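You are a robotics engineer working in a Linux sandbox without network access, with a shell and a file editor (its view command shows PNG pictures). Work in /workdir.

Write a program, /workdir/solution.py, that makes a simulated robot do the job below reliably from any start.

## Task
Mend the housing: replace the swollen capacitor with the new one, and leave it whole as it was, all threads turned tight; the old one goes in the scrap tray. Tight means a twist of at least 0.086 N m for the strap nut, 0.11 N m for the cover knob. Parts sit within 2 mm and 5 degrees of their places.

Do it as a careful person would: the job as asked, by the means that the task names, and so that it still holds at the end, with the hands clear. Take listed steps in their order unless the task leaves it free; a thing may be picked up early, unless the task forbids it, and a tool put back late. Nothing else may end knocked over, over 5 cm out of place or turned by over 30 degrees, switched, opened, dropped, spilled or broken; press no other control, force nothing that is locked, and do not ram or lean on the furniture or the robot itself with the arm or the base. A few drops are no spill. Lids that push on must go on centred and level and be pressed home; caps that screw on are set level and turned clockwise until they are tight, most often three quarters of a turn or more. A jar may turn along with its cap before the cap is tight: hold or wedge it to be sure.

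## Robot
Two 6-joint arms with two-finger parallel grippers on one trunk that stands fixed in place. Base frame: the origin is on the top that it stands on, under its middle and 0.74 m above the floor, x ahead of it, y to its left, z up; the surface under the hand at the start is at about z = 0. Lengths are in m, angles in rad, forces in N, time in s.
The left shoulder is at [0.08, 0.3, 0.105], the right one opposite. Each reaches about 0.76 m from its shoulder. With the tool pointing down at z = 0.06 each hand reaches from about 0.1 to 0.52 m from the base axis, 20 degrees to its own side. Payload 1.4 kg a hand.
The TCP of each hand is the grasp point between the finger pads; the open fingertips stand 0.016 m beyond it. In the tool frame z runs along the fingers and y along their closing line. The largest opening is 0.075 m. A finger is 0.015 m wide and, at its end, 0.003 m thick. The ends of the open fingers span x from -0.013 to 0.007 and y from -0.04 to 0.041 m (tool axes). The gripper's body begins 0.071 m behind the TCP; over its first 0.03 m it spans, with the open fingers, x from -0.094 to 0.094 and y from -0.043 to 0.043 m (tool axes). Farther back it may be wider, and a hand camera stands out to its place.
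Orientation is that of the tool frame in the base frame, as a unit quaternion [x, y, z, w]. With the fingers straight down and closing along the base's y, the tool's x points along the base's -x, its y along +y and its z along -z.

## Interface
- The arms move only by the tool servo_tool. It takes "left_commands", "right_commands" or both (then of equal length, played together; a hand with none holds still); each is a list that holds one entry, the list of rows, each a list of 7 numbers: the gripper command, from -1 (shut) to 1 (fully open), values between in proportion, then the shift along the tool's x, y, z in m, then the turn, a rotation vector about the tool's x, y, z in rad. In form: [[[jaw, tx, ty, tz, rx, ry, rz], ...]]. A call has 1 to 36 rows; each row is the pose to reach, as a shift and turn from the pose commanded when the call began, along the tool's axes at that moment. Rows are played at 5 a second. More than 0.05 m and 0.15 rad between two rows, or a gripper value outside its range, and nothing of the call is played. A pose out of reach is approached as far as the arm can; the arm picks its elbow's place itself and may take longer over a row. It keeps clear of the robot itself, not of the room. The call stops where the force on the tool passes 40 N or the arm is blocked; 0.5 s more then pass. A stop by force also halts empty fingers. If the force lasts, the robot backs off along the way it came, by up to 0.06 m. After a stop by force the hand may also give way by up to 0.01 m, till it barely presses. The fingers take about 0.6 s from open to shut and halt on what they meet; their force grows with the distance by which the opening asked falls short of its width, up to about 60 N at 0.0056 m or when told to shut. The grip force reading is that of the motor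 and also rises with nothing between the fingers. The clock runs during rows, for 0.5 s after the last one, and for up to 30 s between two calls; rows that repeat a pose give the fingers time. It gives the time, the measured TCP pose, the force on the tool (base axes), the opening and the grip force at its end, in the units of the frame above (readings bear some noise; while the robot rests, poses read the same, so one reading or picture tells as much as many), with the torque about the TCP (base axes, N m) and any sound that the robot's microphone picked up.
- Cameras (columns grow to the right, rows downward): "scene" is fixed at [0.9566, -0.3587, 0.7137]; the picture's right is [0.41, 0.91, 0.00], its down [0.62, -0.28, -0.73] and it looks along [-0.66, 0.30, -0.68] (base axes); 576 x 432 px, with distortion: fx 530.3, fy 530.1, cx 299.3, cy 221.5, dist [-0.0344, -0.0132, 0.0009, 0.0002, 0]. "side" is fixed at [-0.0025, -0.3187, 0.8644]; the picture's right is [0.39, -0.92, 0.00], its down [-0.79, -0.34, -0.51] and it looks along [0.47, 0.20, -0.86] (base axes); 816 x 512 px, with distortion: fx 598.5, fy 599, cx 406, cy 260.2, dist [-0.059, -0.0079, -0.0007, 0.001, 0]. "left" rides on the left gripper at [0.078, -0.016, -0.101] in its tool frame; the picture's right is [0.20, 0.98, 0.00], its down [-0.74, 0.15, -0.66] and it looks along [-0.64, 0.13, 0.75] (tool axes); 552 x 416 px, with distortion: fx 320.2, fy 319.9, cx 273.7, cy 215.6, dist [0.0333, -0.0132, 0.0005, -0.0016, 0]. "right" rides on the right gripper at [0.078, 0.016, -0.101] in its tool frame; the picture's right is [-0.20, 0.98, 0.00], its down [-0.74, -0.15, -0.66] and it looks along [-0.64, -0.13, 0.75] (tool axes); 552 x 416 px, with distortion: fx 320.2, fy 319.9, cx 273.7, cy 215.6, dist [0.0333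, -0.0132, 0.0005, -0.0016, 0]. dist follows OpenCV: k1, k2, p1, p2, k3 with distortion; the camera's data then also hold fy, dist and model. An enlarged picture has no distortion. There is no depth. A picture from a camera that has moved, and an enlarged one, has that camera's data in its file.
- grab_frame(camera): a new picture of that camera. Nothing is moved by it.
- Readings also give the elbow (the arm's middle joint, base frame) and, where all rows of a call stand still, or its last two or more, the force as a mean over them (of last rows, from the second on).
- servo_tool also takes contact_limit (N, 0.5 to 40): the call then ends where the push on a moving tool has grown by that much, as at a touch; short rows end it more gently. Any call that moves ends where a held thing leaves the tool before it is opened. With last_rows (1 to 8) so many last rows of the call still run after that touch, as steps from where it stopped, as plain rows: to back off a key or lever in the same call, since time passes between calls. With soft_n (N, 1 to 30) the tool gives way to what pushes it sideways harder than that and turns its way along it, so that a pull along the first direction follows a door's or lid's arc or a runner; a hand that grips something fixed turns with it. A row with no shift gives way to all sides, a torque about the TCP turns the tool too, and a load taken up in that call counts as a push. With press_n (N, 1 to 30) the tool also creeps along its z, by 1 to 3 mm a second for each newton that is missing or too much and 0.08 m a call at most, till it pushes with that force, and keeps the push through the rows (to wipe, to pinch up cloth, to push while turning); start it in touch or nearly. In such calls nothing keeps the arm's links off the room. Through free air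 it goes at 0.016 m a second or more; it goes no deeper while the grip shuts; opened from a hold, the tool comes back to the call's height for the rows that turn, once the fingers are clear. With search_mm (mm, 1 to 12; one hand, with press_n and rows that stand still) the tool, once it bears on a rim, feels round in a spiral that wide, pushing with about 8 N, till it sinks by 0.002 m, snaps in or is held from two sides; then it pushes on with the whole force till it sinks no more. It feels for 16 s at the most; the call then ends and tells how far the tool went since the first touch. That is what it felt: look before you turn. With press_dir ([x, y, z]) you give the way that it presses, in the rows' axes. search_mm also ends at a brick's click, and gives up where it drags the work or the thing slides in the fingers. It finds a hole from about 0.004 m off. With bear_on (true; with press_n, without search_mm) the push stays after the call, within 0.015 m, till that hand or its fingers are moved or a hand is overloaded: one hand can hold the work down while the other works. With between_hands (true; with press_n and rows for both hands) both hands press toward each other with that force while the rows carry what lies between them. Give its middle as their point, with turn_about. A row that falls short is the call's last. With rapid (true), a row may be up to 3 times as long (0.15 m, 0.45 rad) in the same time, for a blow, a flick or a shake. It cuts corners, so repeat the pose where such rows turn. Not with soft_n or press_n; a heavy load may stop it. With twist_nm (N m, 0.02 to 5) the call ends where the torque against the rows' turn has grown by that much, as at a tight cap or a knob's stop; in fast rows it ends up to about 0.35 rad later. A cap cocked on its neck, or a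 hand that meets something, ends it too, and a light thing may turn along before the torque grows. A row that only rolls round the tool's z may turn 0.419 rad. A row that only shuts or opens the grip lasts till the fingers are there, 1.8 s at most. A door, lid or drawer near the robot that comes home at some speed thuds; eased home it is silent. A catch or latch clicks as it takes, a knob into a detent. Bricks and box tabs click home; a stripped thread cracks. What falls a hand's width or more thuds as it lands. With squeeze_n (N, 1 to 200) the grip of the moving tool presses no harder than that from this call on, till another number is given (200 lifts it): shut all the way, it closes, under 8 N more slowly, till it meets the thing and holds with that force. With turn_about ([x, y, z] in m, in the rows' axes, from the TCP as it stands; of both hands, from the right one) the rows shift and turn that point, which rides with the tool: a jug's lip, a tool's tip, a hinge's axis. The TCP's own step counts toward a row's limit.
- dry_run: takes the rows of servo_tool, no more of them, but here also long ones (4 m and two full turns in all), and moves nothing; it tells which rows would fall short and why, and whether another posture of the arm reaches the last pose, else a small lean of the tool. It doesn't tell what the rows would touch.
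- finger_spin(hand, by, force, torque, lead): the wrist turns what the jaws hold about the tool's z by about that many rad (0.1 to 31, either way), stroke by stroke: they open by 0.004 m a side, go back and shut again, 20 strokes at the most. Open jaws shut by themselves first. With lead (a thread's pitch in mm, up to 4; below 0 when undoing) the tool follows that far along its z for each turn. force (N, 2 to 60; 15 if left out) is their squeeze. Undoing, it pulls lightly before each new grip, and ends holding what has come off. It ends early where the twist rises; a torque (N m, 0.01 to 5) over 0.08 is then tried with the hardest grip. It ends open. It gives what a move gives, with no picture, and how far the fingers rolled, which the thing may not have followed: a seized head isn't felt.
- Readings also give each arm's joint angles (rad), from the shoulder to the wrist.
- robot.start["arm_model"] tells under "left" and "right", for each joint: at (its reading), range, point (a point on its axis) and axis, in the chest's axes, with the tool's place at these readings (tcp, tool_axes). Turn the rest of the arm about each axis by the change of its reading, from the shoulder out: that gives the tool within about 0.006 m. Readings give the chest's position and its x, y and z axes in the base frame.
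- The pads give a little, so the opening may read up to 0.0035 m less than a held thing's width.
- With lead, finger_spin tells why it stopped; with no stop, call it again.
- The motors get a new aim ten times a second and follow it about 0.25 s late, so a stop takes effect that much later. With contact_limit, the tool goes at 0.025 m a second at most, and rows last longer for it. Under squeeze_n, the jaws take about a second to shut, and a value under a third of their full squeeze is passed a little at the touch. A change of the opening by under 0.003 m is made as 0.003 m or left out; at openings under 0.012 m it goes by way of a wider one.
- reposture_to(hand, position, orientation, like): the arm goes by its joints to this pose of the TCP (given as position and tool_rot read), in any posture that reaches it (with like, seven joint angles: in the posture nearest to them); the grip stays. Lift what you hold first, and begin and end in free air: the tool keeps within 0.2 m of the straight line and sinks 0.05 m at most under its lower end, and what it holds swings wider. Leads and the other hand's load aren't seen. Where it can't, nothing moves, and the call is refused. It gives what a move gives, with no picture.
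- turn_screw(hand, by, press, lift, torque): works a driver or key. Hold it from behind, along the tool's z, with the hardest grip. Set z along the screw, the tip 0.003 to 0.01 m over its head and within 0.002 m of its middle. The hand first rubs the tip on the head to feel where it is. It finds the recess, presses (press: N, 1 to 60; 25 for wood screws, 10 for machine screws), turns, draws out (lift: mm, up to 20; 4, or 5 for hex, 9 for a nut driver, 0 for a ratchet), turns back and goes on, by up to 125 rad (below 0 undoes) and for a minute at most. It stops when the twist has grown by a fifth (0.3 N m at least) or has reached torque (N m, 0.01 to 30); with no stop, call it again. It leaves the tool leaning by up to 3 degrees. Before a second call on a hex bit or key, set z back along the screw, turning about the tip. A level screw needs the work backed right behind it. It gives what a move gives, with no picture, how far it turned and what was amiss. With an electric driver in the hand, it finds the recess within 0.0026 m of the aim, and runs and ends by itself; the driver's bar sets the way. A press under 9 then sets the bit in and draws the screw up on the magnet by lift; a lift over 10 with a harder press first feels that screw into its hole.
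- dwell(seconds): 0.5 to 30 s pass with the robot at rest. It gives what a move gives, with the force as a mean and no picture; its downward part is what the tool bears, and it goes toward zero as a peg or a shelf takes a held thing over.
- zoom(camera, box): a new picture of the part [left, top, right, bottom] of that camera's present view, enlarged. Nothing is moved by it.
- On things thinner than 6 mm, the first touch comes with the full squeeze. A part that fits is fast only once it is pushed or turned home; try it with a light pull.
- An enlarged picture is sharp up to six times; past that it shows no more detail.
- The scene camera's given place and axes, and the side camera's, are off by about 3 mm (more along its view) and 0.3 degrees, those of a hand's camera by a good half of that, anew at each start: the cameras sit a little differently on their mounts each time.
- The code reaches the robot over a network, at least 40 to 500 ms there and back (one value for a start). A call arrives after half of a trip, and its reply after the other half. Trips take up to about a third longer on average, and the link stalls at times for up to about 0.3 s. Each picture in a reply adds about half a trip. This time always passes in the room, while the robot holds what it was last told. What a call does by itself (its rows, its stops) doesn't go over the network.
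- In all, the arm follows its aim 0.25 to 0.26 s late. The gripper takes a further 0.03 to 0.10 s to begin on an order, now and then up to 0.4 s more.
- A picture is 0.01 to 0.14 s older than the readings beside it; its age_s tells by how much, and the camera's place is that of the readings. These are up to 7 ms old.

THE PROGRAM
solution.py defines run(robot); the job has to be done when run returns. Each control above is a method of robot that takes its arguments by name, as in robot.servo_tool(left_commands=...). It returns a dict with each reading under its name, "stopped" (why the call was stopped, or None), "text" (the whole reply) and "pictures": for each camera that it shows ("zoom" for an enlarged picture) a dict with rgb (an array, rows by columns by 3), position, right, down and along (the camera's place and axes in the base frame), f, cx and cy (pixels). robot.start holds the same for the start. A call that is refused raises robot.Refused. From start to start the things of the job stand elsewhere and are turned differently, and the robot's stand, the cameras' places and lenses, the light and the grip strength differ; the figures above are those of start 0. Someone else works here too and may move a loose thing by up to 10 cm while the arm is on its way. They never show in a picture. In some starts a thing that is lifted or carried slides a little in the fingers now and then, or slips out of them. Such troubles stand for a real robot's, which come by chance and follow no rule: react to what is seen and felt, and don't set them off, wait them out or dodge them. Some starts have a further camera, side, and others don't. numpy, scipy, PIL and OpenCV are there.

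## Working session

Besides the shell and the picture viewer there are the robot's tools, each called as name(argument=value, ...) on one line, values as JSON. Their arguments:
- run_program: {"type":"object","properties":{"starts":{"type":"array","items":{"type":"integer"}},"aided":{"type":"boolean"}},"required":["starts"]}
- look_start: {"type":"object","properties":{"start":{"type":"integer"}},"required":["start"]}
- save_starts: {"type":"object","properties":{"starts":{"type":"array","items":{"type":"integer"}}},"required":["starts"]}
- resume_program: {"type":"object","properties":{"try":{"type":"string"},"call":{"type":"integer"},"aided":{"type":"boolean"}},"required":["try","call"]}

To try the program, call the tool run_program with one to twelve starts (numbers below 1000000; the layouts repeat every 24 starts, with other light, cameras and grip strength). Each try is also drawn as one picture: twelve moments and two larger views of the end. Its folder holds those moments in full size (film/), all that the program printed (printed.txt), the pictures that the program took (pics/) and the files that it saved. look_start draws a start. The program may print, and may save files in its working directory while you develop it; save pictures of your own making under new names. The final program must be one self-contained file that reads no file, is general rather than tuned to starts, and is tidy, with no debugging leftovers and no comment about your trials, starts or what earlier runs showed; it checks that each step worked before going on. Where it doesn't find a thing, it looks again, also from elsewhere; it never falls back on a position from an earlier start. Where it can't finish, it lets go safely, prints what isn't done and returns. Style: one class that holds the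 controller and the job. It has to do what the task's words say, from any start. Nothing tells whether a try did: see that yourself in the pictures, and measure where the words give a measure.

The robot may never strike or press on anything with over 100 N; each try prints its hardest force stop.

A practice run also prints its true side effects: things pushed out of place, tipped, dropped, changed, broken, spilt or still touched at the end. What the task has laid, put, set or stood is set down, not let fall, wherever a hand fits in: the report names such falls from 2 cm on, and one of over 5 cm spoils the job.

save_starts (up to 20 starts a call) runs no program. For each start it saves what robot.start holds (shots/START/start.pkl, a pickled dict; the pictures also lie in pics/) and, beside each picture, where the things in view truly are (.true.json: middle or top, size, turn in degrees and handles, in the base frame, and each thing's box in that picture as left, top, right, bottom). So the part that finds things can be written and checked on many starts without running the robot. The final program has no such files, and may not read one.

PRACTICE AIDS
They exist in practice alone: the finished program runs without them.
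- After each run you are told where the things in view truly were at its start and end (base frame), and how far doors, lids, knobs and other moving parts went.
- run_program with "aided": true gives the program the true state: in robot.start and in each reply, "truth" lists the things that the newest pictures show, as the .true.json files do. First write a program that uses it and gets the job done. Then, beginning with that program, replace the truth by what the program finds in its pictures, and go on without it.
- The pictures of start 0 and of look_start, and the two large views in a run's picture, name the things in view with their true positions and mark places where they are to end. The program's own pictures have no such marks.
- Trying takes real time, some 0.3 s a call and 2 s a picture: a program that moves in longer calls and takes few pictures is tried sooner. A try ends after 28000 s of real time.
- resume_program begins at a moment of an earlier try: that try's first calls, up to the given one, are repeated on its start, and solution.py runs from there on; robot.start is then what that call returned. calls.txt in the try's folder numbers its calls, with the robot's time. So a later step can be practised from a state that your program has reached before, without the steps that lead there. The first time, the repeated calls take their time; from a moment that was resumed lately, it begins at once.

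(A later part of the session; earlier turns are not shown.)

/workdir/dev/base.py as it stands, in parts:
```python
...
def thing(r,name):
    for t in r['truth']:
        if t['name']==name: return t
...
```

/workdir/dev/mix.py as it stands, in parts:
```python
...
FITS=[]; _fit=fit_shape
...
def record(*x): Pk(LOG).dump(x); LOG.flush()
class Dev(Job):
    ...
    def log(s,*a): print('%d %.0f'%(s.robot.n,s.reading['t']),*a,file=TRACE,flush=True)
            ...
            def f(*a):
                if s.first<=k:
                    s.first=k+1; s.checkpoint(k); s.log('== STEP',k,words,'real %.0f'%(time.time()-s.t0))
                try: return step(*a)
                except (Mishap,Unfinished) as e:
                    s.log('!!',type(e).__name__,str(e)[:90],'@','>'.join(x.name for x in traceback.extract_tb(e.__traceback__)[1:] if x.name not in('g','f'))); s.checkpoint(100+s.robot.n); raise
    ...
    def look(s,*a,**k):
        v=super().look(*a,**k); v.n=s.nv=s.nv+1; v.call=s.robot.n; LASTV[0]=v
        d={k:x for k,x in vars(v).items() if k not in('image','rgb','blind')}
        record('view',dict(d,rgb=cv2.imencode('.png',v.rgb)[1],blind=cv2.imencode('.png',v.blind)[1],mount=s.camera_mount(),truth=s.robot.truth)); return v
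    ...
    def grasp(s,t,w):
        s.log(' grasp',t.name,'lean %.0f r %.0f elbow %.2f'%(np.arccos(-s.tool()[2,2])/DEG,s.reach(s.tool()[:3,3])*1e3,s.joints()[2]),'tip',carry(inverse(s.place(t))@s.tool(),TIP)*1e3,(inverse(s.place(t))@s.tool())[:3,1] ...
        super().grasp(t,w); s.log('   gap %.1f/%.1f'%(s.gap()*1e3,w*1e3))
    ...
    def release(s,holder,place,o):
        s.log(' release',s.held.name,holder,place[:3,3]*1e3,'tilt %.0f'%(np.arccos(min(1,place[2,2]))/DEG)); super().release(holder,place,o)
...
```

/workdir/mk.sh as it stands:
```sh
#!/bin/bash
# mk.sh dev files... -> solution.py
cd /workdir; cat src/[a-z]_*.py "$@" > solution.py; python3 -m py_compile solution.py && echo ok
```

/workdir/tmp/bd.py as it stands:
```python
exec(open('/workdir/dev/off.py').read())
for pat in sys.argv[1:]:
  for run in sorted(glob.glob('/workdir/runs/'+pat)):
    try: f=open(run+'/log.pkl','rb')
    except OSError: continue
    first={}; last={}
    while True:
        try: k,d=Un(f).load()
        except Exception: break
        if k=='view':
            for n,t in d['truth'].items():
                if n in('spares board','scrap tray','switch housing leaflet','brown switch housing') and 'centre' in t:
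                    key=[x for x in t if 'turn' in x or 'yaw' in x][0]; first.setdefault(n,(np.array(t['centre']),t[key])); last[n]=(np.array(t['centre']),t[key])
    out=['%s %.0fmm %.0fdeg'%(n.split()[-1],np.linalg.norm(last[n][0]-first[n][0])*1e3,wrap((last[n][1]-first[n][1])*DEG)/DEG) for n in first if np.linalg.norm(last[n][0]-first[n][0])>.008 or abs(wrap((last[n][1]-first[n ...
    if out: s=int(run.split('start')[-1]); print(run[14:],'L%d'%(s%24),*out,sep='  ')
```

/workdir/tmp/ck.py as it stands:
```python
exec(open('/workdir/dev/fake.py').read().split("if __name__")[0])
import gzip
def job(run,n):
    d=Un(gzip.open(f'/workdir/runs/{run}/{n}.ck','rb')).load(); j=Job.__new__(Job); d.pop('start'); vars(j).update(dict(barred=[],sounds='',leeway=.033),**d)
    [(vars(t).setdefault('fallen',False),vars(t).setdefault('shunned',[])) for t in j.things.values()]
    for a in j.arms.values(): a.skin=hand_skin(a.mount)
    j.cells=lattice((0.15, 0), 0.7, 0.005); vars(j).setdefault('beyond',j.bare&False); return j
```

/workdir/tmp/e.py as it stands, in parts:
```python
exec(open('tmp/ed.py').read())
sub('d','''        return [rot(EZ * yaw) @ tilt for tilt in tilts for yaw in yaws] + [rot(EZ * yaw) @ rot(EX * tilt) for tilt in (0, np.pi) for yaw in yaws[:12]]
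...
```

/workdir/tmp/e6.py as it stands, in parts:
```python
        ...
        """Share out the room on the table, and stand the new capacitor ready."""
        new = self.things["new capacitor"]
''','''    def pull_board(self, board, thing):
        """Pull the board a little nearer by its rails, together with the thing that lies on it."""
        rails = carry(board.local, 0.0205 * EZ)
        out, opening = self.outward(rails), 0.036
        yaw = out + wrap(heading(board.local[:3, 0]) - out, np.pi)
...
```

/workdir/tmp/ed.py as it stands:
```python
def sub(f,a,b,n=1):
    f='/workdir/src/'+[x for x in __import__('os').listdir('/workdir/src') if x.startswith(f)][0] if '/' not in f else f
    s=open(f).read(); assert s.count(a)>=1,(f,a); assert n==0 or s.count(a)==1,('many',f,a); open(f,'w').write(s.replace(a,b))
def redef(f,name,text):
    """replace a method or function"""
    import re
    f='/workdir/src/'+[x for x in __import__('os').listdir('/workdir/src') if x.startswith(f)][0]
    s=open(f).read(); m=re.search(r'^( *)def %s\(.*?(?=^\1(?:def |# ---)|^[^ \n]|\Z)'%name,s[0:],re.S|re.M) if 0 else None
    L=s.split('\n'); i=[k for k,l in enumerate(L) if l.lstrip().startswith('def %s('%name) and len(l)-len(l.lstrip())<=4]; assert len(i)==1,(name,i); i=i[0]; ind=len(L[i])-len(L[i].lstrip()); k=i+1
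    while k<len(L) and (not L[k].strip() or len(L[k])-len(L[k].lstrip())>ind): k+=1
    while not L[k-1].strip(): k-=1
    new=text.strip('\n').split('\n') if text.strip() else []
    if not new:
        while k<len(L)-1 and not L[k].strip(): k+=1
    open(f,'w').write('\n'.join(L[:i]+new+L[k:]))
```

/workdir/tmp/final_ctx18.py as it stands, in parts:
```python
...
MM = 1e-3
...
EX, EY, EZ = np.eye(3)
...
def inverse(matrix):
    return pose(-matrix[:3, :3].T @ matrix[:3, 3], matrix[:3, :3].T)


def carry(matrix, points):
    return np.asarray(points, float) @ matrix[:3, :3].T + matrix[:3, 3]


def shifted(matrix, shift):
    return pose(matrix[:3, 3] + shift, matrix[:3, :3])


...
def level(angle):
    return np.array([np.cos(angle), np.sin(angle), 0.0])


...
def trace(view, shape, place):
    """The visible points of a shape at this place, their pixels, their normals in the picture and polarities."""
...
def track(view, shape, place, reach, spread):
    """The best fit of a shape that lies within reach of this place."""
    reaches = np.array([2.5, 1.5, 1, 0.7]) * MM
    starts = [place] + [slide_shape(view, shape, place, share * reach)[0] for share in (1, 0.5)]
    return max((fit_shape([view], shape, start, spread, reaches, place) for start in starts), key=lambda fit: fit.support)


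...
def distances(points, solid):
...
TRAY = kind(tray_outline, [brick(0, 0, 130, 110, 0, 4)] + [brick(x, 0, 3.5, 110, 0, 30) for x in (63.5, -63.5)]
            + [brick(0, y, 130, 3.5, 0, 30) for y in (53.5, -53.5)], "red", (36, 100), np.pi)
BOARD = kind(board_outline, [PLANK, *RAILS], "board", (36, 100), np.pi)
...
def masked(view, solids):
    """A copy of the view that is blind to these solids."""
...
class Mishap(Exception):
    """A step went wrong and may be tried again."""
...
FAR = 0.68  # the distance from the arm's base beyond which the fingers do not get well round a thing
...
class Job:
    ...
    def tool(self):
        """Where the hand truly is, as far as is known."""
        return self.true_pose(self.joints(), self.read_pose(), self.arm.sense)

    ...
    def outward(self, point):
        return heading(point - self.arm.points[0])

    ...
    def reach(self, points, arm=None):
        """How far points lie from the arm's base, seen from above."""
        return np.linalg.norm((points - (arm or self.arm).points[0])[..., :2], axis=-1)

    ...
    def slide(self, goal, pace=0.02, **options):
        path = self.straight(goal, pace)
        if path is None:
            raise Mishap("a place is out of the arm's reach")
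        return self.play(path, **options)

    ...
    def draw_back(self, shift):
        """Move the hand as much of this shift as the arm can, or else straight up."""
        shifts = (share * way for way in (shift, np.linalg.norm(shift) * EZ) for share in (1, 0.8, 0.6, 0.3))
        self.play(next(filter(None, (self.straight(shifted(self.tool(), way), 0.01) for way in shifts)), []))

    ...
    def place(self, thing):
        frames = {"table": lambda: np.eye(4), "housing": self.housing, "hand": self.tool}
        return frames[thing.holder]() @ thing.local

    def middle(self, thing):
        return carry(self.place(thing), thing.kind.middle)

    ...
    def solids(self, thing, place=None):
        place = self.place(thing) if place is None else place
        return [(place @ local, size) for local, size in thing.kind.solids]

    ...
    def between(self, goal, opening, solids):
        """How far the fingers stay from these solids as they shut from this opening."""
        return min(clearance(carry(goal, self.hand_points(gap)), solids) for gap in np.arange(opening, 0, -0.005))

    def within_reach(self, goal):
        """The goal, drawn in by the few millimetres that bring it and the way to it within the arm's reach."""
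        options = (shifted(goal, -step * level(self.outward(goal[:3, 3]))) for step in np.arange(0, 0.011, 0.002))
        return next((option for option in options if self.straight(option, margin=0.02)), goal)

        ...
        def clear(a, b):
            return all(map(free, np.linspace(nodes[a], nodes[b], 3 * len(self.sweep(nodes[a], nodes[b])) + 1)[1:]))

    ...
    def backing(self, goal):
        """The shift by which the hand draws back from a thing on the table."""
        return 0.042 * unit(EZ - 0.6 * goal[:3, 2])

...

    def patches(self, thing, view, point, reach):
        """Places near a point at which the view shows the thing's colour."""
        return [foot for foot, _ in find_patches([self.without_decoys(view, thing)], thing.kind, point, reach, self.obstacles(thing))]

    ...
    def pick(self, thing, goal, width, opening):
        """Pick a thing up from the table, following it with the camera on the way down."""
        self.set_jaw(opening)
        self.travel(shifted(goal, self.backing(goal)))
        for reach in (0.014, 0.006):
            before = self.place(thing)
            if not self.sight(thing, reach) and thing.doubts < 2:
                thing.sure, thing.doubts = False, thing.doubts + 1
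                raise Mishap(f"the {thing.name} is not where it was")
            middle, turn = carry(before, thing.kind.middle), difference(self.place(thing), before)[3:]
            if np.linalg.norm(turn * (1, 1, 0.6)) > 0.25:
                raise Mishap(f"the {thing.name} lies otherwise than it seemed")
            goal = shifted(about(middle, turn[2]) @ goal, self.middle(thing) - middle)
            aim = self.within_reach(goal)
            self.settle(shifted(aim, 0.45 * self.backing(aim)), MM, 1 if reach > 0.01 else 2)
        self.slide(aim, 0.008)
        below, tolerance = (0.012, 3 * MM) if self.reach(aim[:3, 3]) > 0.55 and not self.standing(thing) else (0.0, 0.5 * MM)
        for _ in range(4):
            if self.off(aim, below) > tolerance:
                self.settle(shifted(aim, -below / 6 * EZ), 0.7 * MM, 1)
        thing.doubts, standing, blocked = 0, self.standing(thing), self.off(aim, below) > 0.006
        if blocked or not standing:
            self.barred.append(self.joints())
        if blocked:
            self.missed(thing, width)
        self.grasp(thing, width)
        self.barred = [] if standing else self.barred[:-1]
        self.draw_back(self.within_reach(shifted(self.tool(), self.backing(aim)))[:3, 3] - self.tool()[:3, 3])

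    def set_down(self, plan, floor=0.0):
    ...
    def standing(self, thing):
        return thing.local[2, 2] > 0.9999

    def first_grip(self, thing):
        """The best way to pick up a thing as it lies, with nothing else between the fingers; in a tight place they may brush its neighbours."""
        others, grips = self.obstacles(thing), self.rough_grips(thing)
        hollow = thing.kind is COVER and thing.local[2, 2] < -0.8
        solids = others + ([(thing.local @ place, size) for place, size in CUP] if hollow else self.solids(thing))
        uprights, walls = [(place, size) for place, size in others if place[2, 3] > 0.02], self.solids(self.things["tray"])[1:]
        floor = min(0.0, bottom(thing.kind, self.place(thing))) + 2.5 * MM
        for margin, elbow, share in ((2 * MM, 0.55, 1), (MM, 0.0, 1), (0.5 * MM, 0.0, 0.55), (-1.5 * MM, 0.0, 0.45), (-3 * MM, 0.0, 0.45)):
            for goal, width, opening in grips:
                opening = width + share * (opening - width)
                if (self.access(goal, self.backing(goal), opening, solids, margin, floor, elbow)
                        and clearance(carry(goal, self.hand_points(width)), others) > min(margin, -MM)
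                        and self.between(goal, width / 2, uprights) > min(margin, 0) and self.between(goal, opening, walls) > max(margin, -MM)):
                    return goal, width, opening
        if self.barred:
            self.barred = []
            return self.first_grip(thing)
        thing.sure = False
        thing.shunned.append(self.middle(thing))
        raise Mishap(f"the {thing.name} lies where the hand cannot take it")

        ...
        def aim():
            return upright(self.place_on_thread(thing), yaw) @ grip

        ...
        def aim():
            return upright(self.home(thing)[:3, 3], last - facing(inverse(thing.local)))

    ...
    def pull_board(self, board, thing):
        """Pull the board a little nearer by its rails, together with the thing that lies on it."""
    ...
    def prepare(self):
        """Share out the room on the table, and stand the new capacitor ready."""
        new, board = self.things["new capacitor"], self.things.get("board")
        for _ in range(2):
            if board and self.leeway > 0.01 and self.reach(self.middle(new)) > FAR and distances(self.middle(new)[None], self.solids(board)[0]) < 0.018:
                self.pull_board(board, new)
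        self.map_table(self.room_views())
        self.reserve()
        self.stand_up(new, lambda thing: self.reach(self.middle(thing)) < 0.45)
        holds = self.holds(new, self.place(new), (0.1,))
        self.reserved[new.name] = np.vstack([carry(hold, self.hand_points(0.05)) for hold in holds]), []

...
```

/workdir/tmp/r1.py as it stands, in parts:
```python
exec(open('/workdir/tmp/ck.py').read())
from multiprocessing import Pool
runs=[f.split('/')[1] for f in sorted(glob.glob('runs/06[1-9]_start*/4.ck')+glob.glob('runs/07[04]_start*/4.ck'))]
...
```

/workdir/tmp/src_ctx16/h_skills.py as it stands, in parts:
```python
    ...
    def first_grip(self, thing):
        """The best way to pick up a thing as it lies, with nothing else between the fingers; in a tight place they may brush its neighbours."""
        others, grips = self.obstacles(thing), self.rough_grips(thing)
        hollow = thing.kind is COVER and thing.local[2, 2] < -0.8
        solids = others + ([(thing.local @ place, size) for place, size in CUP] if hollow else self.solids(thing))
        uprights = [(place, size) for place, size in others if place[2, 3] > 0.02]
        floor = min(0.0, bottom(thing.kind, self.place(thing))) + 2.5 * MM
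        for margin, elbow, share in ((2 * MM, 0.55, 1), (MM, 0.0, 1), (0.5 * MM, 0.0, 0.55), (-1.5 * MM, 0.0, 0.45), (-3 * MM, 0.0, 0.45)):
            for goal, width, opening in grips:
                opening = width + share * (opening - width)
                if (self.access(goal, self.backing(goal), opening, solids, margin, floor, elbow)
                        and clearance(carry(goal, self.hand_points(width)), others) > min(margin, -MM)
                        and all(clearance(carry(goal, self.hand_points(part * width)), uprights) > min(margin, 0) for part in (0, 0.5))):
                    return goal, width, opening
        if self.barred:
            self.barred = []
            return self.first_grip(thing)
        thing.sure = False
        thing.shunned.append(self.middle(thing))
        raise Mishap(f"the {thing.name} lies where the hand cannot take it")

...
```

```bash
cd /workdir && python3 - <<'EOF'
exec(open('tmp/ed.py').read())
sub('h','''        uprights, walls = [(place, size) for place, size in others if place[2, 3] > 0.02], self.solids(self.things["tray"])[1:]
''','''        uprights = [(place, size) for place, size in others if place[2, 3] > 0.02]
        walls = [solid for other in self.things.values() if other.kind in (TRAY, BOARD) for solid in self.solids(other)[1:]]
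''')
EOF
python3 tmp/r1.py > tmp/r1_new.txt; diff tmp/r1_old.txt tmp/r1_new.txt | grep '^>'; python3 - <<'EOF'
exec(open('/workdir/tmp/ck.py').read())
for run in ('074_start256','068_start208','070_start232','066_start184'):
    j=job(run,4); t=j.things['new capacitor']; b=j.things['board']
    L=inverse(b.local)@j.place(t); print(run,'cap in board',carry(inverse(b.local),j.middle(t))*1e3,'axis',L[:3,2],'top corners',carry(L,np.array([[.019,0,.037],[-.019,0,.037]]))*1e3, 'out',carry(inverse(b.local),j.middle(t)+level(j.outward(j.middle(t))))-carry(inverse(b.local),j.middle(t)))
EOF
```

```text
> L16 065_start184 r 649 z 20 tip [ 1.  7. 27.] y [ 87.   0. -50.] lean 58 open 29 rails 2.0 0.6
> L16 066_start184 r 649 z 20 tip [-2.  7. 21.] y [ 92.   0. -39.] lean 58 open 26 rails 9.7 8.1
> L16 068_start208 r 645 z 19 tip [-2.  4. 21.] y [ 92.  -0. -39.] lean 56 open 26 rails 7.7 6.0
> L16 070_start232 r 646 z 18 tip [-2.  4. 21.] y [ 87.   0. -50.] lean 53 open 29 rails 4.1 2.3
> L16 074_start256 r 647 z 18 tip [-2.  4. 21.] y [ 87.   1. -50.] lean 51 open 29 rails 3.9 2.0
074_start256 cap in board [  1.14 -32.26  18.05] axis [-0.05  1.    0.02] top corners [[-18.68 -14.65  18.2 ]
 [ 19.28 -12.92  18.55]] out [-0.95  0.31  0.  ]
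068_start208 cap in board [-2.48 32.82 19.23] axis [ 0.06 -1.    0.01] top corners [[ 17.51  15.39  19.46]
 [-20.43  13.3   19.22]] out [ 0.95 -0.31  0.  ]
070_start232 cap in board [-1.8  32.27 17.99] axis [ 0.05 -1.   -0.01] top corners [[ 18.1   14.76  17.45]
 [-19.84  12.84  18.29]] out [ 0.95 -0.3   0.  ]
066_start184 cap in board [-2.33 32.91 19.59] axis [ 0.05 -1.    0.01] top corners [[ 17.58  15.4   19.75]
 [-20.38  13.48  19.72]] out [ 0.95 -0.3   0.  ]
```

```bash
cd /workdir && python3 - <<'EOF'
exec(open('tmp/ed.py').read())
sub('h','''        self.grasp(thing, width)
        self.barred = [] if standing else self.barred[:-1]
        self.draw_back(self.within_reach(shifted(self.tool(), self.backing(aim)))[:3, 3] - self.tool()[:3, 3])
''','''        before, boarded = self.place(thing), self.on_board(thing)
        self.grasp(thing, width)
        taken = self.tool()
        self.draw_back(self.within_reach(shifted(taken, self.backing(aim)))[:3, 3] - taken[:3, 3])
        if boarded and self.board_follows(thing, before):
            self.slide(taken, 0.008)
            self.release("table", before, opening)
            thing.sure = False
            self.draw_back(self.backing(aim))
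            raise Mishap(f"the board came up with the {thing.name}")
        self.barred = [] if standing else self.barred[:-1]
''')
sub('h','''        new, board = self.things["new capacitor"], self.things.get("board")
        for _ in range(2):
            if board and self.leeway > 0.01 and self.reach(self.middle(new)) > FAR and distances(self.middle(new)[None], self.solids(board)[0]) < 0.018:
                self.pull_board(board, new)
''','''        new = self.things["new capacitor"]
        for _ in range(2):
            if self.leeway > 0.01 and self.reach(self.middle(new)) > FAR and self.on_board(new):
                self.pull_board(self.things["board"], new)
''')
sub('h','''    def first_grip(self, thing):''','''    def on_board(self, thing):
        return "board" in self.things and distances(self.middle(thing)[None], self.solids(self.things["board"])[0])[0] < 0.018

    def first_grip(self, thing):''')
sub('g','''    def patches(self, thing, view, point, reach):''','''    def board_follows(self, thing, before):
        """Whether the board is seen to have come up with the held thing, which lay at this place on it."""
        view, board = masked(self.look(), self.solids(thing)), self.things["board"].local
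        stays, follows = (track(view, BOARD.outline, place, 0.012, np.r_[[0.005] * 3, 0.06, 0.06, 0.1])
                          for place in (board, self.place(thing) @ inverse(before) @ board))
        return follows.count > 60 and follows.support > stays.support + 0.1

    def patches(self, thing, view, point, reach):''')
EOF
cat > tmp/bf.py <<'EOF'
def _bf(s,thing,before):
    FITS.clear(); r=Job.board_follows(s,thing,before); v=LASTV[0]; a,b=(max(FITS[k:k+3],key=lambda f:f.support) for k in(0,3))
    im=v.rgb.copy()
    for f,c in((a,(0,255,0)),(b,(255,0,0))):
        for u in trace(f.view,f.shape,f.place)[1]: cv2.circle(im,tuple(np.round(u*16).astype(int)),16,c,-1,cv2.LINE_AA,4)
    cv2.imwrite('v%03d.jpg'%v.n,im[...,::-1]); s.log('  board_follows',r,'stays %.2f n%d follows %.2f n%d v%d'%(a.support,a.count,b.support,b.count,v.n))
    record('bf',dict(v=v.n,before=before,held=s.place(thing),board=s.things['board'].local)); return r
Dev.board_follows=_bf
EOF
echo "LAST=5; MAXCALL=300" > tmp/cfg.py; ./mk.sh dev/mix.py tmp/bf.py tmp/cfg.py
```

```text
ok
```

run_program(starts=[16,40,64,88,112,136,160,184,208,232,256], aided=true)

```text
start 16: the program ran to its end; ended at 220 s after 131 calls; force stops 0; side effects: none; picture: runs/075_start16/film.png
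truly, at the start (base frame, m): brown switch housing middle [0.376, -0.137, 0.049], turned -17.0 degrees; housing cover middle [0.376, -0.137, 0.052], turned -17.0 degrees; new capacitor middle [0.67, -0.077, 0.021], turned 40.0 degrees; cover knob middle [0.376, -0.137, 0.097], turned -17.0 degrees; scrap top [0.13, -0.075, 0.004], turned -9.0 degrees; switch housing leaflet middle [0.406, 0.135, 0.133], turned 8.0 degrees; scrap tray middle [0.13, -0.075, 0.015], turned -9.0 degrees; spares board middle [0.692, -0.102, 0.01], turned 36.0 degrees
truly, at the end (base frame, m): brown switch housing middle [0.376, -0.137, 0.049], turned -17.0 degrees; housing cover middle [0.376, -0.137, 0.052], turned -17.0 degrees; new capacitor middle [0.414, -0.231, 0.019], turned -169.0 degrees; cover knob middle [0.376, -0.137, 0.097], turned -17.0 degrees; scrap top [0.13, -0.075, 0.004], turned -9.0 degrees; switch housing leaflet middle [0.406, 0.135, 0.133], turned 8.0 degrees; spares board middle [0.71, -0.108, 0.01], turned 47.0 degrees; scrap tray middle [0.13, -0.075, 0.015], turned -9.0 degrees
Trying again: a move was cut short: stopped in row 1 (right hand): the held thing left the tool; the commanded pose is now the measured one.
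Trying again: the new capacitor lies otherwise than it seemed.
Trying again: the new capacitor lies where the hand cannot take it.
The capacitor is replaced and the housing is closed and tight.

start 40: the program ran to its end; ended at 148 s after 76 calls; force stops 0; side effects: none; picture: runs/075_start40/film.png
truly, at the start (base frame, m): brown switch housing middle [0.376, -0.137, 0.049], turned -17.0 degrees; housing cover middle [0.376, -0.137, 0.052], turned -17.0 degrees; new capacitor middle [0.67, -0.077, 0.021], turned 40.0 degrees; cover knob middle [0.376, -0.137, 0.097], turned -17.0 degrees; scrap top [0.13, -0.075, 0.004], turned -9.0 degrees; switch housing leaflet middle [0.406, 0.135, 0.133], turned 8.0 degrees; scrap tray middle [0.13, -0.075, 0.015], turned -9.0 degrees; spares board middle [0.692, -0.102, 0.01], turned 36.0 degrees
truly, at the end (base frame, m): brown switch housing middle [0.376, -0.137, 0.049], turned -17.0 degrees; housing cover middle [0.376, -0.137, 0.052], turned -17.0 degrees; new capacitor middle [0.414, -0.237, 0.019], turned -155.0 degrees; cover knob middle [0.376, -0.137, 0.097], turned -17.0 degrees; scrap top [0.13, -0.075, 0.004], turned -9.0 degrees; switch housing leaflet middle [0.406, 0.135, 0.133], turned 8.0 degrees; spares board middle [0.692, -0.102, 0.01], turned 36.0 degrees; scrap tray middle [0.13, -0.075, 0.015], turned -9.0 degrees
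The capacitor is replaced and the housing is closed and tight.

start 64: the program ran to its end; ended at 134 s after 70 calls; force stops 0; side effects: none; picture: runs/075_start64/film.png
truly, at the start (base frame, m): brown switch housing middle [0.376, -0.137, 0.049], turned -17.0 degrees; housing cover middle [0.376, -0.137, 0.052], turned -17.0 degrees; new capacitor middle [0.67, -0.077, 0.021], turned 40.0 degrees; cover knob middle [0.376, -0.137, 0.097], turned -17.0 degrees; scrap top [0.13, -0.075, 0.004], turned -9.0 degrees; switch housing leaflet middle [0.406, 0.135, 0.133], turned 8.0 degrees; scrap tray middle [0.13, -0.075, 0.015], turned -9.0 degrees; spares board middle [0.692, -0.102, 0.01], turned 36.0 degrees
truly, at the end (base frame, m): brown switch housing middle [0.376, -0.137, 0.049], turned -17.0 degrees; housing cover middle [0.376, -0.137, 0.052], turned -17.0 degrees; new capacitor middle [0.415, -0.232, 0.019], turned -168.0 degrees; cover knob middle [0.376, -0.137, 0.097], turned -17.0 degrees; scrap top [0.13, -0.075, 0.004], turned -9.0 degrees; switch housing leaflet middle [0.406, 0.135, 0.133], turned 8.0 degrees; spares board middle [0.692, -0.102, 0.01], turned 36.0 degrees; scrap tray middle [0.13, -0.075, 0.015], turned -9.0 degrees
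The capacitor is replaced and the housing is closed and tight.

start 88: the program ran to its end; ended at 109 s after 73 calls; force stops 0; side effects: none; picture: runs/075_start88/film.png
truly, at the start (base frame, m): brown switch housing middle [0.376, -0.137, 0.049], turned -17.0 degrees; housing cover middle [0.376, -0.137, 0.052], turned -17.0 degrees; new capacitor middle [0.67, -0.077, 0.021], turned 40.0 degrees; cover knob middle [0.376, -0.137, 0.097], turned -17.0 degrees; scrap top [0.13, -0.075, 0.004], turned -9.0 degrees; switch housing leaflet middle [0.406, 0.135, 0.133], turned 8.0 degrees; scrap tray middle [0.13, -0.075, 0.015], turned -9.0 degrees; spares board middle [0.692, -0.102, 0.01], turned 36.0 degrees
truly, at the end (base frame, m): brown switch housing middle [0.376, -0.137, 0.049], turned -17.0 degrees; housing cover middle [0.376, -0.137, 0.052], turned -17.0 degrees; new capacitor middle [0.418, -0.235, 0.019], turned -169.0 degrees; cover knob middle [0.376, -0.137, 0.097], turned -17.0 degrees; scrap top [0.13, -0.075, 0.004], turned -9.0 degrees; switch housing leaflet middle [0.406, 0.135, 0.133], turned 8.0 degrees; spares board middle [0.692, -0.102, 0.01], turned 36.0 degrees; scrap tray middle [0.13, -0.075, 0.015], turned -9.0 degrees
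The capacitor is replaced and the housing is closed and tight.

start 112: the program ran to its end; ended at 153 s after 99 calls; force stops 0; side effects: none; picture: runs/075_start112/film.png
truly, at the start (base frame, m): brown switch housing middle [0.376, -0.137, 0.049], turned -17.0 degrees; housing cover middle [0.376, -0.137, 0.052], turned -17.0 degrees; new capacitor middle [0.67, -0.077, 0.021], turned 40.0 degrees; cover knob middle [0.376, -0.137, 0.097], turned -17.0 degrees; scrap top [0.13, -0.075, 0.004], turned -9.0 degrees; switch housing leaflet middle [0.406, 0.135, 0.133], turned 8.0 degrees; scrap tray middle [0.13, -0.075, 0.015], turned -9.0 degrees; spares board middle [0.692, -0.102, 0.01], turned 36.0 degrees
truly, at the end (base frame, m): brown switch housing middle [0.376, -0.137, 0.049], turned -17.0 degrees; housing cover middle [0.376, -0.137, 0.052], turned -17.0 degrees; new capacitor middle [0.417, -0.231, 0.019], turned -169.0 degrees; cover knob middle [0.376, -0.137, 0.097], turned -17.0 degrees; scrap top [0.13, -0.075, 0.004], turned -9.0 degrees; switch housing leaflet middle [0.406, 0.135, 0.133], turned 8.0 degrees; spares board middle [0.692, -0.102, 0.01], turned 36.0 degrees; scrap tray middle [0.13, -0.075, 0.015], turned -9.0 degrees
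Trying again: the new capacitor slipped out of the fingers.
The capacitor is replaced and the housing is closed and tight.

start 136: the program ran to its end; ended at 127 s after 79 calls; force stops 0; side effects: none; picture: runs/075_start136/film.png
truly, at the start (base frame, m): brown switch housing middle [0.376, -0.137, 0.049], turned -17.0 degrees; housing cover middle [0.376, -0.137, 0.052], turned -17.0 degrees; new capacitor middle [0.67, -0.077, 0.021], turned 40.0 degrees; cover knob middle [0.376, -0.137, 0.097], turned -17.0 degrees; scrap top [0.13, -0.075, 0.004], turned -9.0 degrees; switch housing leaflet middle [0.406, 0.135, 0.133], turned 8.0 degrees; scrap tray middle [0.13, -0.075, 0.015], turned -9.0 degrees; spares board middle [0.692, -0.102, 0.01], turned 36.0 degrees
truly, at the end (base frame, m): brown switch housing middle [0.376, -0.137, 0.049], turned -17.0 degrees; housing cover middle [0.376, -0.137, 0.052], turned -17.0 degrees; new capacitor middle [0.415, -0.234, 0.019], turned -168.0 degrees; cover knob middle [0.376, -0.137, 0.097], turned -17.0 degrees; scrap top [0.13, -0.075, 0.004], turned -9.0 degrees; switch housing leaflet middle [0.406, 0.135, 0.133], turned 8.0 degrees; spares board middle [0.692, -0.102, 0.01], turned 36.0 degrees; scrap tray middle [0.13, -0.075, 0.015], turned -9.0 degrees
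The capacitor is replaced and the housing is closed and tight.

start 160: the program ran to its end; ended at 131 s after 76 calls; force stops 0; side effects: none; picture: runs/075_start160/film.png
truly, at the start (base frame, m): brown switch housing middle [0.376, -0.137, 0.049], turned -17.0 degrees; housing cover middle [0.376, -0.137, 0.052], turned -17.0 degrees; new capacitor middle [0.67, -0.077, 0.021], turned 40.0 degrees; cover knob middle [0.376, -0.137, 0.097], turned -17.0 degrees; scrap top [0.13, -0.075, 0.004], turned -9.0 degrees; switch housing leaflet middle [0.406, 0.135, 0.133], turned 8.0 degrees; scrap tray middle [0.13, -0.075, 0.015], turned -9.0 degrees; spares board middle [0.692, -0.102, 0.01], turned 36.0 degrees
truly, at the end (base frame, m): brown switch housing middle [0.376, -0.137, 0.049], turned -17.0 degrees; housing cover middle [0.376, -0.137, 0.052], turned -17.0 degrees; new capacitor middle [0.412, -0.235, 0.019], turned -168.0 degrees; cover knob middle [0.376, -0.137, 0.097], turned -17.0 degrees; scrap top [0.13, -0.075, 0.004], turned -9.0 degrees; switch housing leaflet middle [0.406, 0.135, 0.133], turned 8.0 degrees; spares board middle [0.692, -0.102, 0.01], turned 36.0 degrees; scrap tray middle [0.13, -0.075, 0.015], turned -9.0 degrees
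The capacitor is replaced and the housing is closed and tight.

start 184: the program ran to its end; ended at 165 s after 96 calls; force stops 0; side effects: none; picture: runs/075_start184/film.png
truly, at the start (base frame, m): brown switch housing middle [0.376, -0.137, 0.049], turned -17.0 degrees; housing cover middle [0.376, -0.137, 0.052], turned -17.0 degrees; new capacitor middle [0.67, -0.077, 0.021], turned 40.0 degrees; cover knob middle [0.376, -0.137, 0.097], turned -17.0 degrees; scrap top [0.13, -0.075, 0.004], turned -9.0 degrees; switch housing leaflet middle [0.406, 0.135, 0.133], turned 8.0 degrees; scrap tray middle [0.13, -0.075, 0.015], turned -9.0 degrees; spares board middle [0.692, -0.102, 0.01], turned 36.0 degrees
truly, at the end (base frame, m): brown switch housing middle [0.376, -0.137, 0.049], turned -17.0 degrees; housing cover middle [0.376, -0.137, 0.052], turned -17.0 degrees; new capacitor middle [0.228, -0.113, 0.019], turned -161.0 degrees; cover knob middle [0.376, -0.137, 0.097], turned -17.0 degrees; scrap top [0.13, -0.075, 0.004], turned -9.0 degrees; scrap tray middle [0.13, -0.075, 0.015], turned -9.0 degrees; switch housing leaflet middle [0.406, 0.135, 0.133], turned 8.0 degrees
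The capacitor is replaced and the housing is closed and tight.

start 208: the program ran to its end; ended at 163 s after 91 calls; force stops 0; side effects: none; picture: runs/075_start208/film.png
truly, at the start (base frame, m): brown switch housing middle [0.376, -0.137, 0.049], turned -17.0 degrees; housing cover middle [0.376, -0.137, 0.052], turned -17.0 degrees; new capacitor middle [0.67, -0.077, 0.021], turned 40.0 degrees; cover knob middle [0.376, -0.137, 0.097], turned -17.0 degrees; scrap top [0.13, -0.075, 0.004], turned -9.0 degrees; switch housing leaflet middle [0.406, 0.135, 0.133], turned 8.0 degrees; scrap tray middle [0.13, -0.075, 0.015], turned -9.0 degrees; spares board middle [0.692, -0.102, 0.01], turned 36.0 degrees
truly, at the end (base frame, m): brown switch housing middle [0.376, -0.137, 0.049], turned -17.0 degrees; housing cover middle [0.376, -0.137, 0.052], turned -17.0 degrees; new capacitor middle [0.419, -0.237, 0.019], turned -170.0 degrees; cover knob middle [0.376, -0.137, 0.097], turned -17.0 degrees; scrap top [0.13, -0.075, 0.004], turned -9.0 degrees; switch housing leaflet middle [0.406, 0.135, 0.133], turned 8.0 degrees; spares board middle [0.703, -0.11, 0.01], turned 43.0 degrees; scrap tray middle [0.13, -0.075, 0.015], turned -9.0 degrees
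The capacitor is replaced and the housing is closed and tight.

start 232: the program ran to its end; ended at 131 s after 71 calls; force stops 0; side effects: none; picture: runs/075_start232/film.png
truly, at the start (base frame, m): brown switch housing middle [0.376, -0.137, 0.049], turned -17.0 degrees; housing cover middle [0.376, -0.137, 0.052], turned -17.0 degrees; new capacitor middle [0.67, -0.077, 0.021], turned 40.0 degrees; cover knob middle [0.376, -0.137, 0.097], turned -17.0 degrees; scrap top [0.13, -0.075, 0.004], turned -9.0 degrees; switch housing leaflet middle [0.406, 0.135, 0.133], turned 8.0 degrees; scrap tray middle [0.13, -0.075, 0.015], turned -9.0 degrees; spares board middle [0.692, -0.102, 0.01], turned 36.0 degrees
truly, at the end (base frame, m): brown switch housing middle [0.376, -0.137, 0.049], turned -17.0 degrees; housing cover middle [0.376, -0.137, 0.052], turned -17.0 degrees; new capacitor middle [0.416, -0.232, 0.019], turned -169.0 degrees; cover knob middle [0.376, -0.137, 0.097], turned -17.0 degrees; scrap top [0.13, -0.075, 0.004], turned -9.0 degrees; switch housing leaflet middle [0.406, 0.135, 0.133], turned 8.0 degrees; spares board middle [0.692, -0.102, 0.01], turned 36.0 degrees; scrap tray middle [0.13, -0.075, 0.015], turned -9.0 degrees
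The capacitor is replaced and the housing is closed and tight.

start 256: the program ran to its end; ended at 109 s after 69 calls; force stops 0; side effects: none; picture: runs/075_start256/film.png
truly, at the start (base frame, m): brown switch housing middle [0.376, -0.137, 0.049], turned -17.0 degrees; housing cover middle [0.376, -0.137, 0.052], turned -17.0 degrees; new capacitor middle [0.67, -0.077, 0.021], turned 40.0 degrees; cover knob middle [0.376, -0.137, 0.097], turned -17.0 degrees; scrap top [0.13, -0.075, 0.004], turned -9.0 degrees; switch housing leaflet middle [0.406, 0.135, 0.133], turned 8.0 degrees; scrap tray middle [0.13, -0.075, 0.015], turned -9.0 degrees; spares board middle [0.692, -0.102, 0.01], turned 36.0 degrees
truly, at the end (base frame, m): brown switch housing middle [0.376, -0.137, 0.049], turned -17.0 degrees; housing cover middle [0.376, -0.137, 0.052], turned -17.0 degrees; new capacitor middle [0.414, -0.236, 0.019], turned -169.0 degrees; cover knob middle [0.376, -0.137, 0.097], turned -17.0 degrees; scrap top [0.13, -0.075, 0.004], turned -9.0 degrees; switch housing leaflet middle [0.406, 0.135, 0.133], turned 8.0 degrees; spares board middle [0.692, -0.102, 0.01], turned 36.0 degrees; scrap tray middle [0.13, -0.075, 0.015], turned -9.0 degrees
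The capacitor is replaced and the housing is closed and tight.
```

```bash
cd /workdir && for d in runs/075_start*; do echo "-- ${d#runs/}"; grep -E "grasp|gap|board_f|!!" $d/trace.txt | head -7 | cut -c1-150; done; python3 tmp/bd.py '075_*'
```

```text
-- 075_start112
41 65  grasp new capacitor lean 53 r 638 elbow 0.67 tip [-2.6 -2.6 20.9] [ 86.6  -0.2 -50.1]
43 68    gap 46.7/37.5
46 71   board_follows False stays 0.77 n286 follows 0.31 n121 v10
65 104  grasp new capacitor lean 51 r 414 elbow 1.79 tip [ 0.3  0.7 22.3] [-100.     2.5   -0.2]
66 106    gap 37.4/37.5
68 111 !! Mishap the new capacitor slipped out of the fingers @ prepare>stand_up>pick>draw_back>play>play>command>command
87 135  grasp new capacitor lean 49 r 411 elbow 1.32 tip [-0.8  1.5 22.1] [-100.     1.6    0.1]
-- 075_start136
40 64  grasp new capacitor lean 53 r 636 elbow 0.69 tip [-4.3 -3.5 20.4] [ 86.6  -0.5 -49.9]
42 67    gap 46.5/37.5
45 70   board_follows False stays 0.78 n286 follows 0.31 n127 v10
67 106  grasp new capacitor lean 51 r 411 elbow 1.84 tip [-1.6 -1.6 22.9] [-99.9   4.1  -0.1]
68 108    gap 37.7/37.5
-- 075_start16
35 50  grasp new capacitor lean 53 r 637 elbow 0.64 tip [-3.8  1.9 18.8] [ 86.7  -1.1 -49.9]
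36 52 !! Mishap a move was cut short: stopped in row 1 (right hand): the held thing left the tool; the com @ prepare>stand_up>pick>grasp>grasp>set_jaw
49 78 !! Mishap the new capacitor lies otherwise than it seemed @ prepare>stand_up>pick
51 78 !! Mishap the new capacitor lies where the hand cannot take it @ prepare>stand_up>first_grip>first_grip
75 139  grasp new capacitor lean 53 r 653 elbow 0.61 tip [-1.8  0.7 27.1] [ 99.1   1.4 -13.5]
77 141    gap 37.9/37.5
80 144   board_follows False stays 0.86 n286 follows 0.38 n135 v15
-- 075_start160
39 68  grasp new capacitor lean 53 r 644 elbow 0.57 tip [ 0.1  5.8 27.2] [ 86.8   0.4 -49.6]
41 72    gap 46.9/37.5
44 75   board_follows False stays 0.77 n286 follows 0.28 n126 v10
65 112  grasp new capacitor lean 51 r 408 elbow 1.80 tip [-0.5  0.1 22.1] [-100.     1.3    0.2]
66 114    gap 37.4/37.5
-- 075_start184
35 60  grasp new capacitor lean 58 r 641 elbow 0.58 tip [-1.5  8.6 20.8] [ 92.1   0.9 -38.9]
37 64    gap 37.0/37.5
41 68   board_follows False stays 0.57 n263 follows 0.26 n140 v10
62 114  grasp new capacitor lean 0 r 340 elbow 1.79 tip [ 2.2 -0.8 25.7] [-100.    -0.7   -0.2]
63 116    gap 37.0/37.5
85 146  grasp new capacitor lean 53 r 266 elbow 2.78 tip [ 0.8  2.5 21.9] [-100.     0.7    0. ]
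86 148    gap 37.3/37.5
-- 075_start208
34 61  grasp new capacitor lean 55 r 636 elbow 0.52 tip [-4.2 -0.6 21.1] [ 92.   -0.1 -39.2]
36 64    gap 38.2/37.5
39 68   board_follows False stays 0.64 n286 follows 0.17 n135 v10
58 115  grasp new capacitor lean 0 r 375 elbow 1.63 tip [-0.1 -0.3 24.2] [-100.    -0.1   -0.1]
59 117    gap 37.1/37.5
79 144  grasp new capacitor lean 51 r 343 elbow 2.61 tip [-0.3  1.  21.9] [-100.     0.7    0.1]
80 146    gap 37.1/37.5
-- 075_start232
36 64  grasp new capacitor lean 53 r 636 elbow 0.63 tip [-2.4  5.3 20.3] [ 86.3  -0.6 -50.5]
38 68    gap 46.4/37.5
42 72   board_follows False stays 0.78 n286 follows 0.26 n143 v10
60 111  grasp new capacitor lean 51 r 407 elbow 1.80 tip [ 0.3  1.2 22. ] [-100.     1.5   -0.2]
61 114    gap 37.4/37.5
-- 075_start256
33 51  grasp new capacitor lean 53 r 638 elbow 0.68 tip [-3.   2.4 19.7] [ 86.6   0.  -50. ]
35 54    gap 46.7/37.5
38 57   board_follows False stays 0.80 n286 follows 0.30 n123 v10
58 93  grasp new capacitor lean 51 r 415 elbow 1.82 tip [ 1.4  3.  21.6] [-100.     2.2   -0.4]
59 94    gap 37.3/37.5
-- 075_start40
38 82  grasp new capacitor lean 56 r 640 elbow 0.63 tip [-0.9  8.  22.4] [ 86.4  -3.9 -50.2]
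40 85    gap 46.7/37.5
43 88   board_follows False stays 0.74 n257 follows 0.24 n147 v11
64 128  grasp new capacitor lean 51 r 406 elbow 1.74 tip [-0.9  0.2 22.4] [-99.9  -5.1   0.1]
65 130    gap 37.7/37.5
-- 075_start64
35 65  grasp new capacitor lean 53 r 637 elbow 0.65 tip [-3.3  4.7 20.9] [ 86.4  -0.5 -50.4]
37 69    gap 46.8/37.5
41 74   board_follows False stays 0.84 n277 follows 0.24 n133 v10
59 114  grasp new capacitor lean 51 r 411 elbow 1.84 tip [ 0.2  0.7 22.1] [-100.     1.4    0.3]
60 116    gap 37.2/37.5
-- 075_start88
36 55  grasp new capacitor lean 53 r 638 elbow 0.66 tip [-2.1  1.1 21.7] [ 86.7   0.2 -49.8]
38 58    gap 46.7/37.5
41 61   board_follows False stays 0.78 n286 follows 0.34 n119 v10
62 93  grasp new capacitor lean 51 r 415 elbow 1.82 tip [ 0.3  2.  22.4] [-100.     1.4    0.4]
63 95    gap 37.2/37.5
075_start16  L16  board 19mm 11deg
075_start184  L16  board 17mm 9deg
075_start208  L16  board 14mm 7deg
```

```bash
cd /workdir && python3 - <<'EOF'
exec(open('tmp/ed.py').read())
sub('h','''        uprights = [(place, size) for place, size in others if place[2, 3] > 0.02]
        walls = [solid for other in self.things.values() if other.kind in (TRAY, BOARD) for solid in self.solids(other)[1:]]
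''','''        uprights, walls = [(place, size) for place, size in others if place[2, 3] > 0.02], self.solids(self.things["tray"])[1:]
''')
sub('h','''        below, tolerance = (0.012, 3 * MM) if self.reach(aim[:3, 3]) > 0.55 and not self.standing(thing) else (0.0, 0.5 * MM)
''','''        before, rails = self.place(thing), self.solids(self.things["board"])[1:] if self.on_board(thing) else []
        far, railed = self.reach(aim[:3, 3]) > 0.55 and not self.standing(thing), self.between(shifted(aim, -3 * MM * EZ), opening, rails) < 0
        below, tolerance = (0.0, 0.5 * MM) if not far else (0.0, 2 * MM) if railed else (0.012, 3 * MM)
''')
sub('h','''        before, boarded = self.place(thing), self.on_board(thing)
''','')
sub('h','if boarded and self.board_follows','if rails and self.board_follows')
EOF
grep -n "def clearance" -A8 src/*.py; grep -n "def settle" -A20 src/e_control.py; echo "LAST=5; MAXCALL=300" > tmp/cfg.py; ./mk.sh dev/mix.py tmp/bf.py tmp/cfg.py
```

```text
src/c_world.py:43:def clearance(points, solids, horizon=0.03):
src/c_world.py-44-    """The least distance from these points to the solids, as far as it is under the horizon."""
src/c_world.py-45-    low, high = points.min(0) - horizon, points.max(0) + horizon
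src/c_world.py-46-    least = horizon
src/c_world.py-47-    for place, size in solids:
src/c_world.py-48-        half = np.abs(place[:3, :3]) @ (size / 2 if len(size) == 3 else np.r_[size[0], size[0], size[-1] / len(size)])
src/c_world.py-49-        if (place[:3, 3] + half > low).all() and (place[:3, 3] - half < high).all():
src/c_world.py-50-            near = points[(np.abs(points - place[:3, 3]) < half + least).all(1)]
src/c_world.py-51-            least = min(least, distances(near, (place, size)).min(initial=least))
291:    def settle(self, goal, tolerance=0.5 * MM, tries=3):
292-        """Creep to goal until the hand rests within tolerance of it."""
293-        for _ in range(tries):
294-            error = difference(goal, self.tool())
295-            if np.linalg.norm(error[:3]) + 0.03 * np.linalg.norm(error[3:]) < tolerance:
296-                break
297-            self.slide(goal, 0.01)
298-
299-    def sweep(self, q0, q1):
300-        """Joint readings in even steps from one posture to another."""
301-        fine = [chain(self.arm, q0 + (q1 - q0) * share)[0] for share in np.linspace(0, 1, 9)]
302-        steps = np.array([difference(b, a) for a, b in zip(fine, fine[1:])])
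303-        length = max(np.linalg.norm(steps[:, :3], axis=1).max() / 0.04, np.linalg.norm(steps[:, 3:], axis=1).max() / 0.13)
304-        count = int(max(8 * length, np.abs(q1 - q0).max() / 0.16)) + 1
305-        return [q0 + (q1 - q0) * (k + 1) / count for k in range(count)]
306-
307-    def set_jaw(self, opening=None, **options):
308-        """Open the fingers to this width, or shut them."""
309-        self.play([], jaw_for(opening), **options)
ok
```

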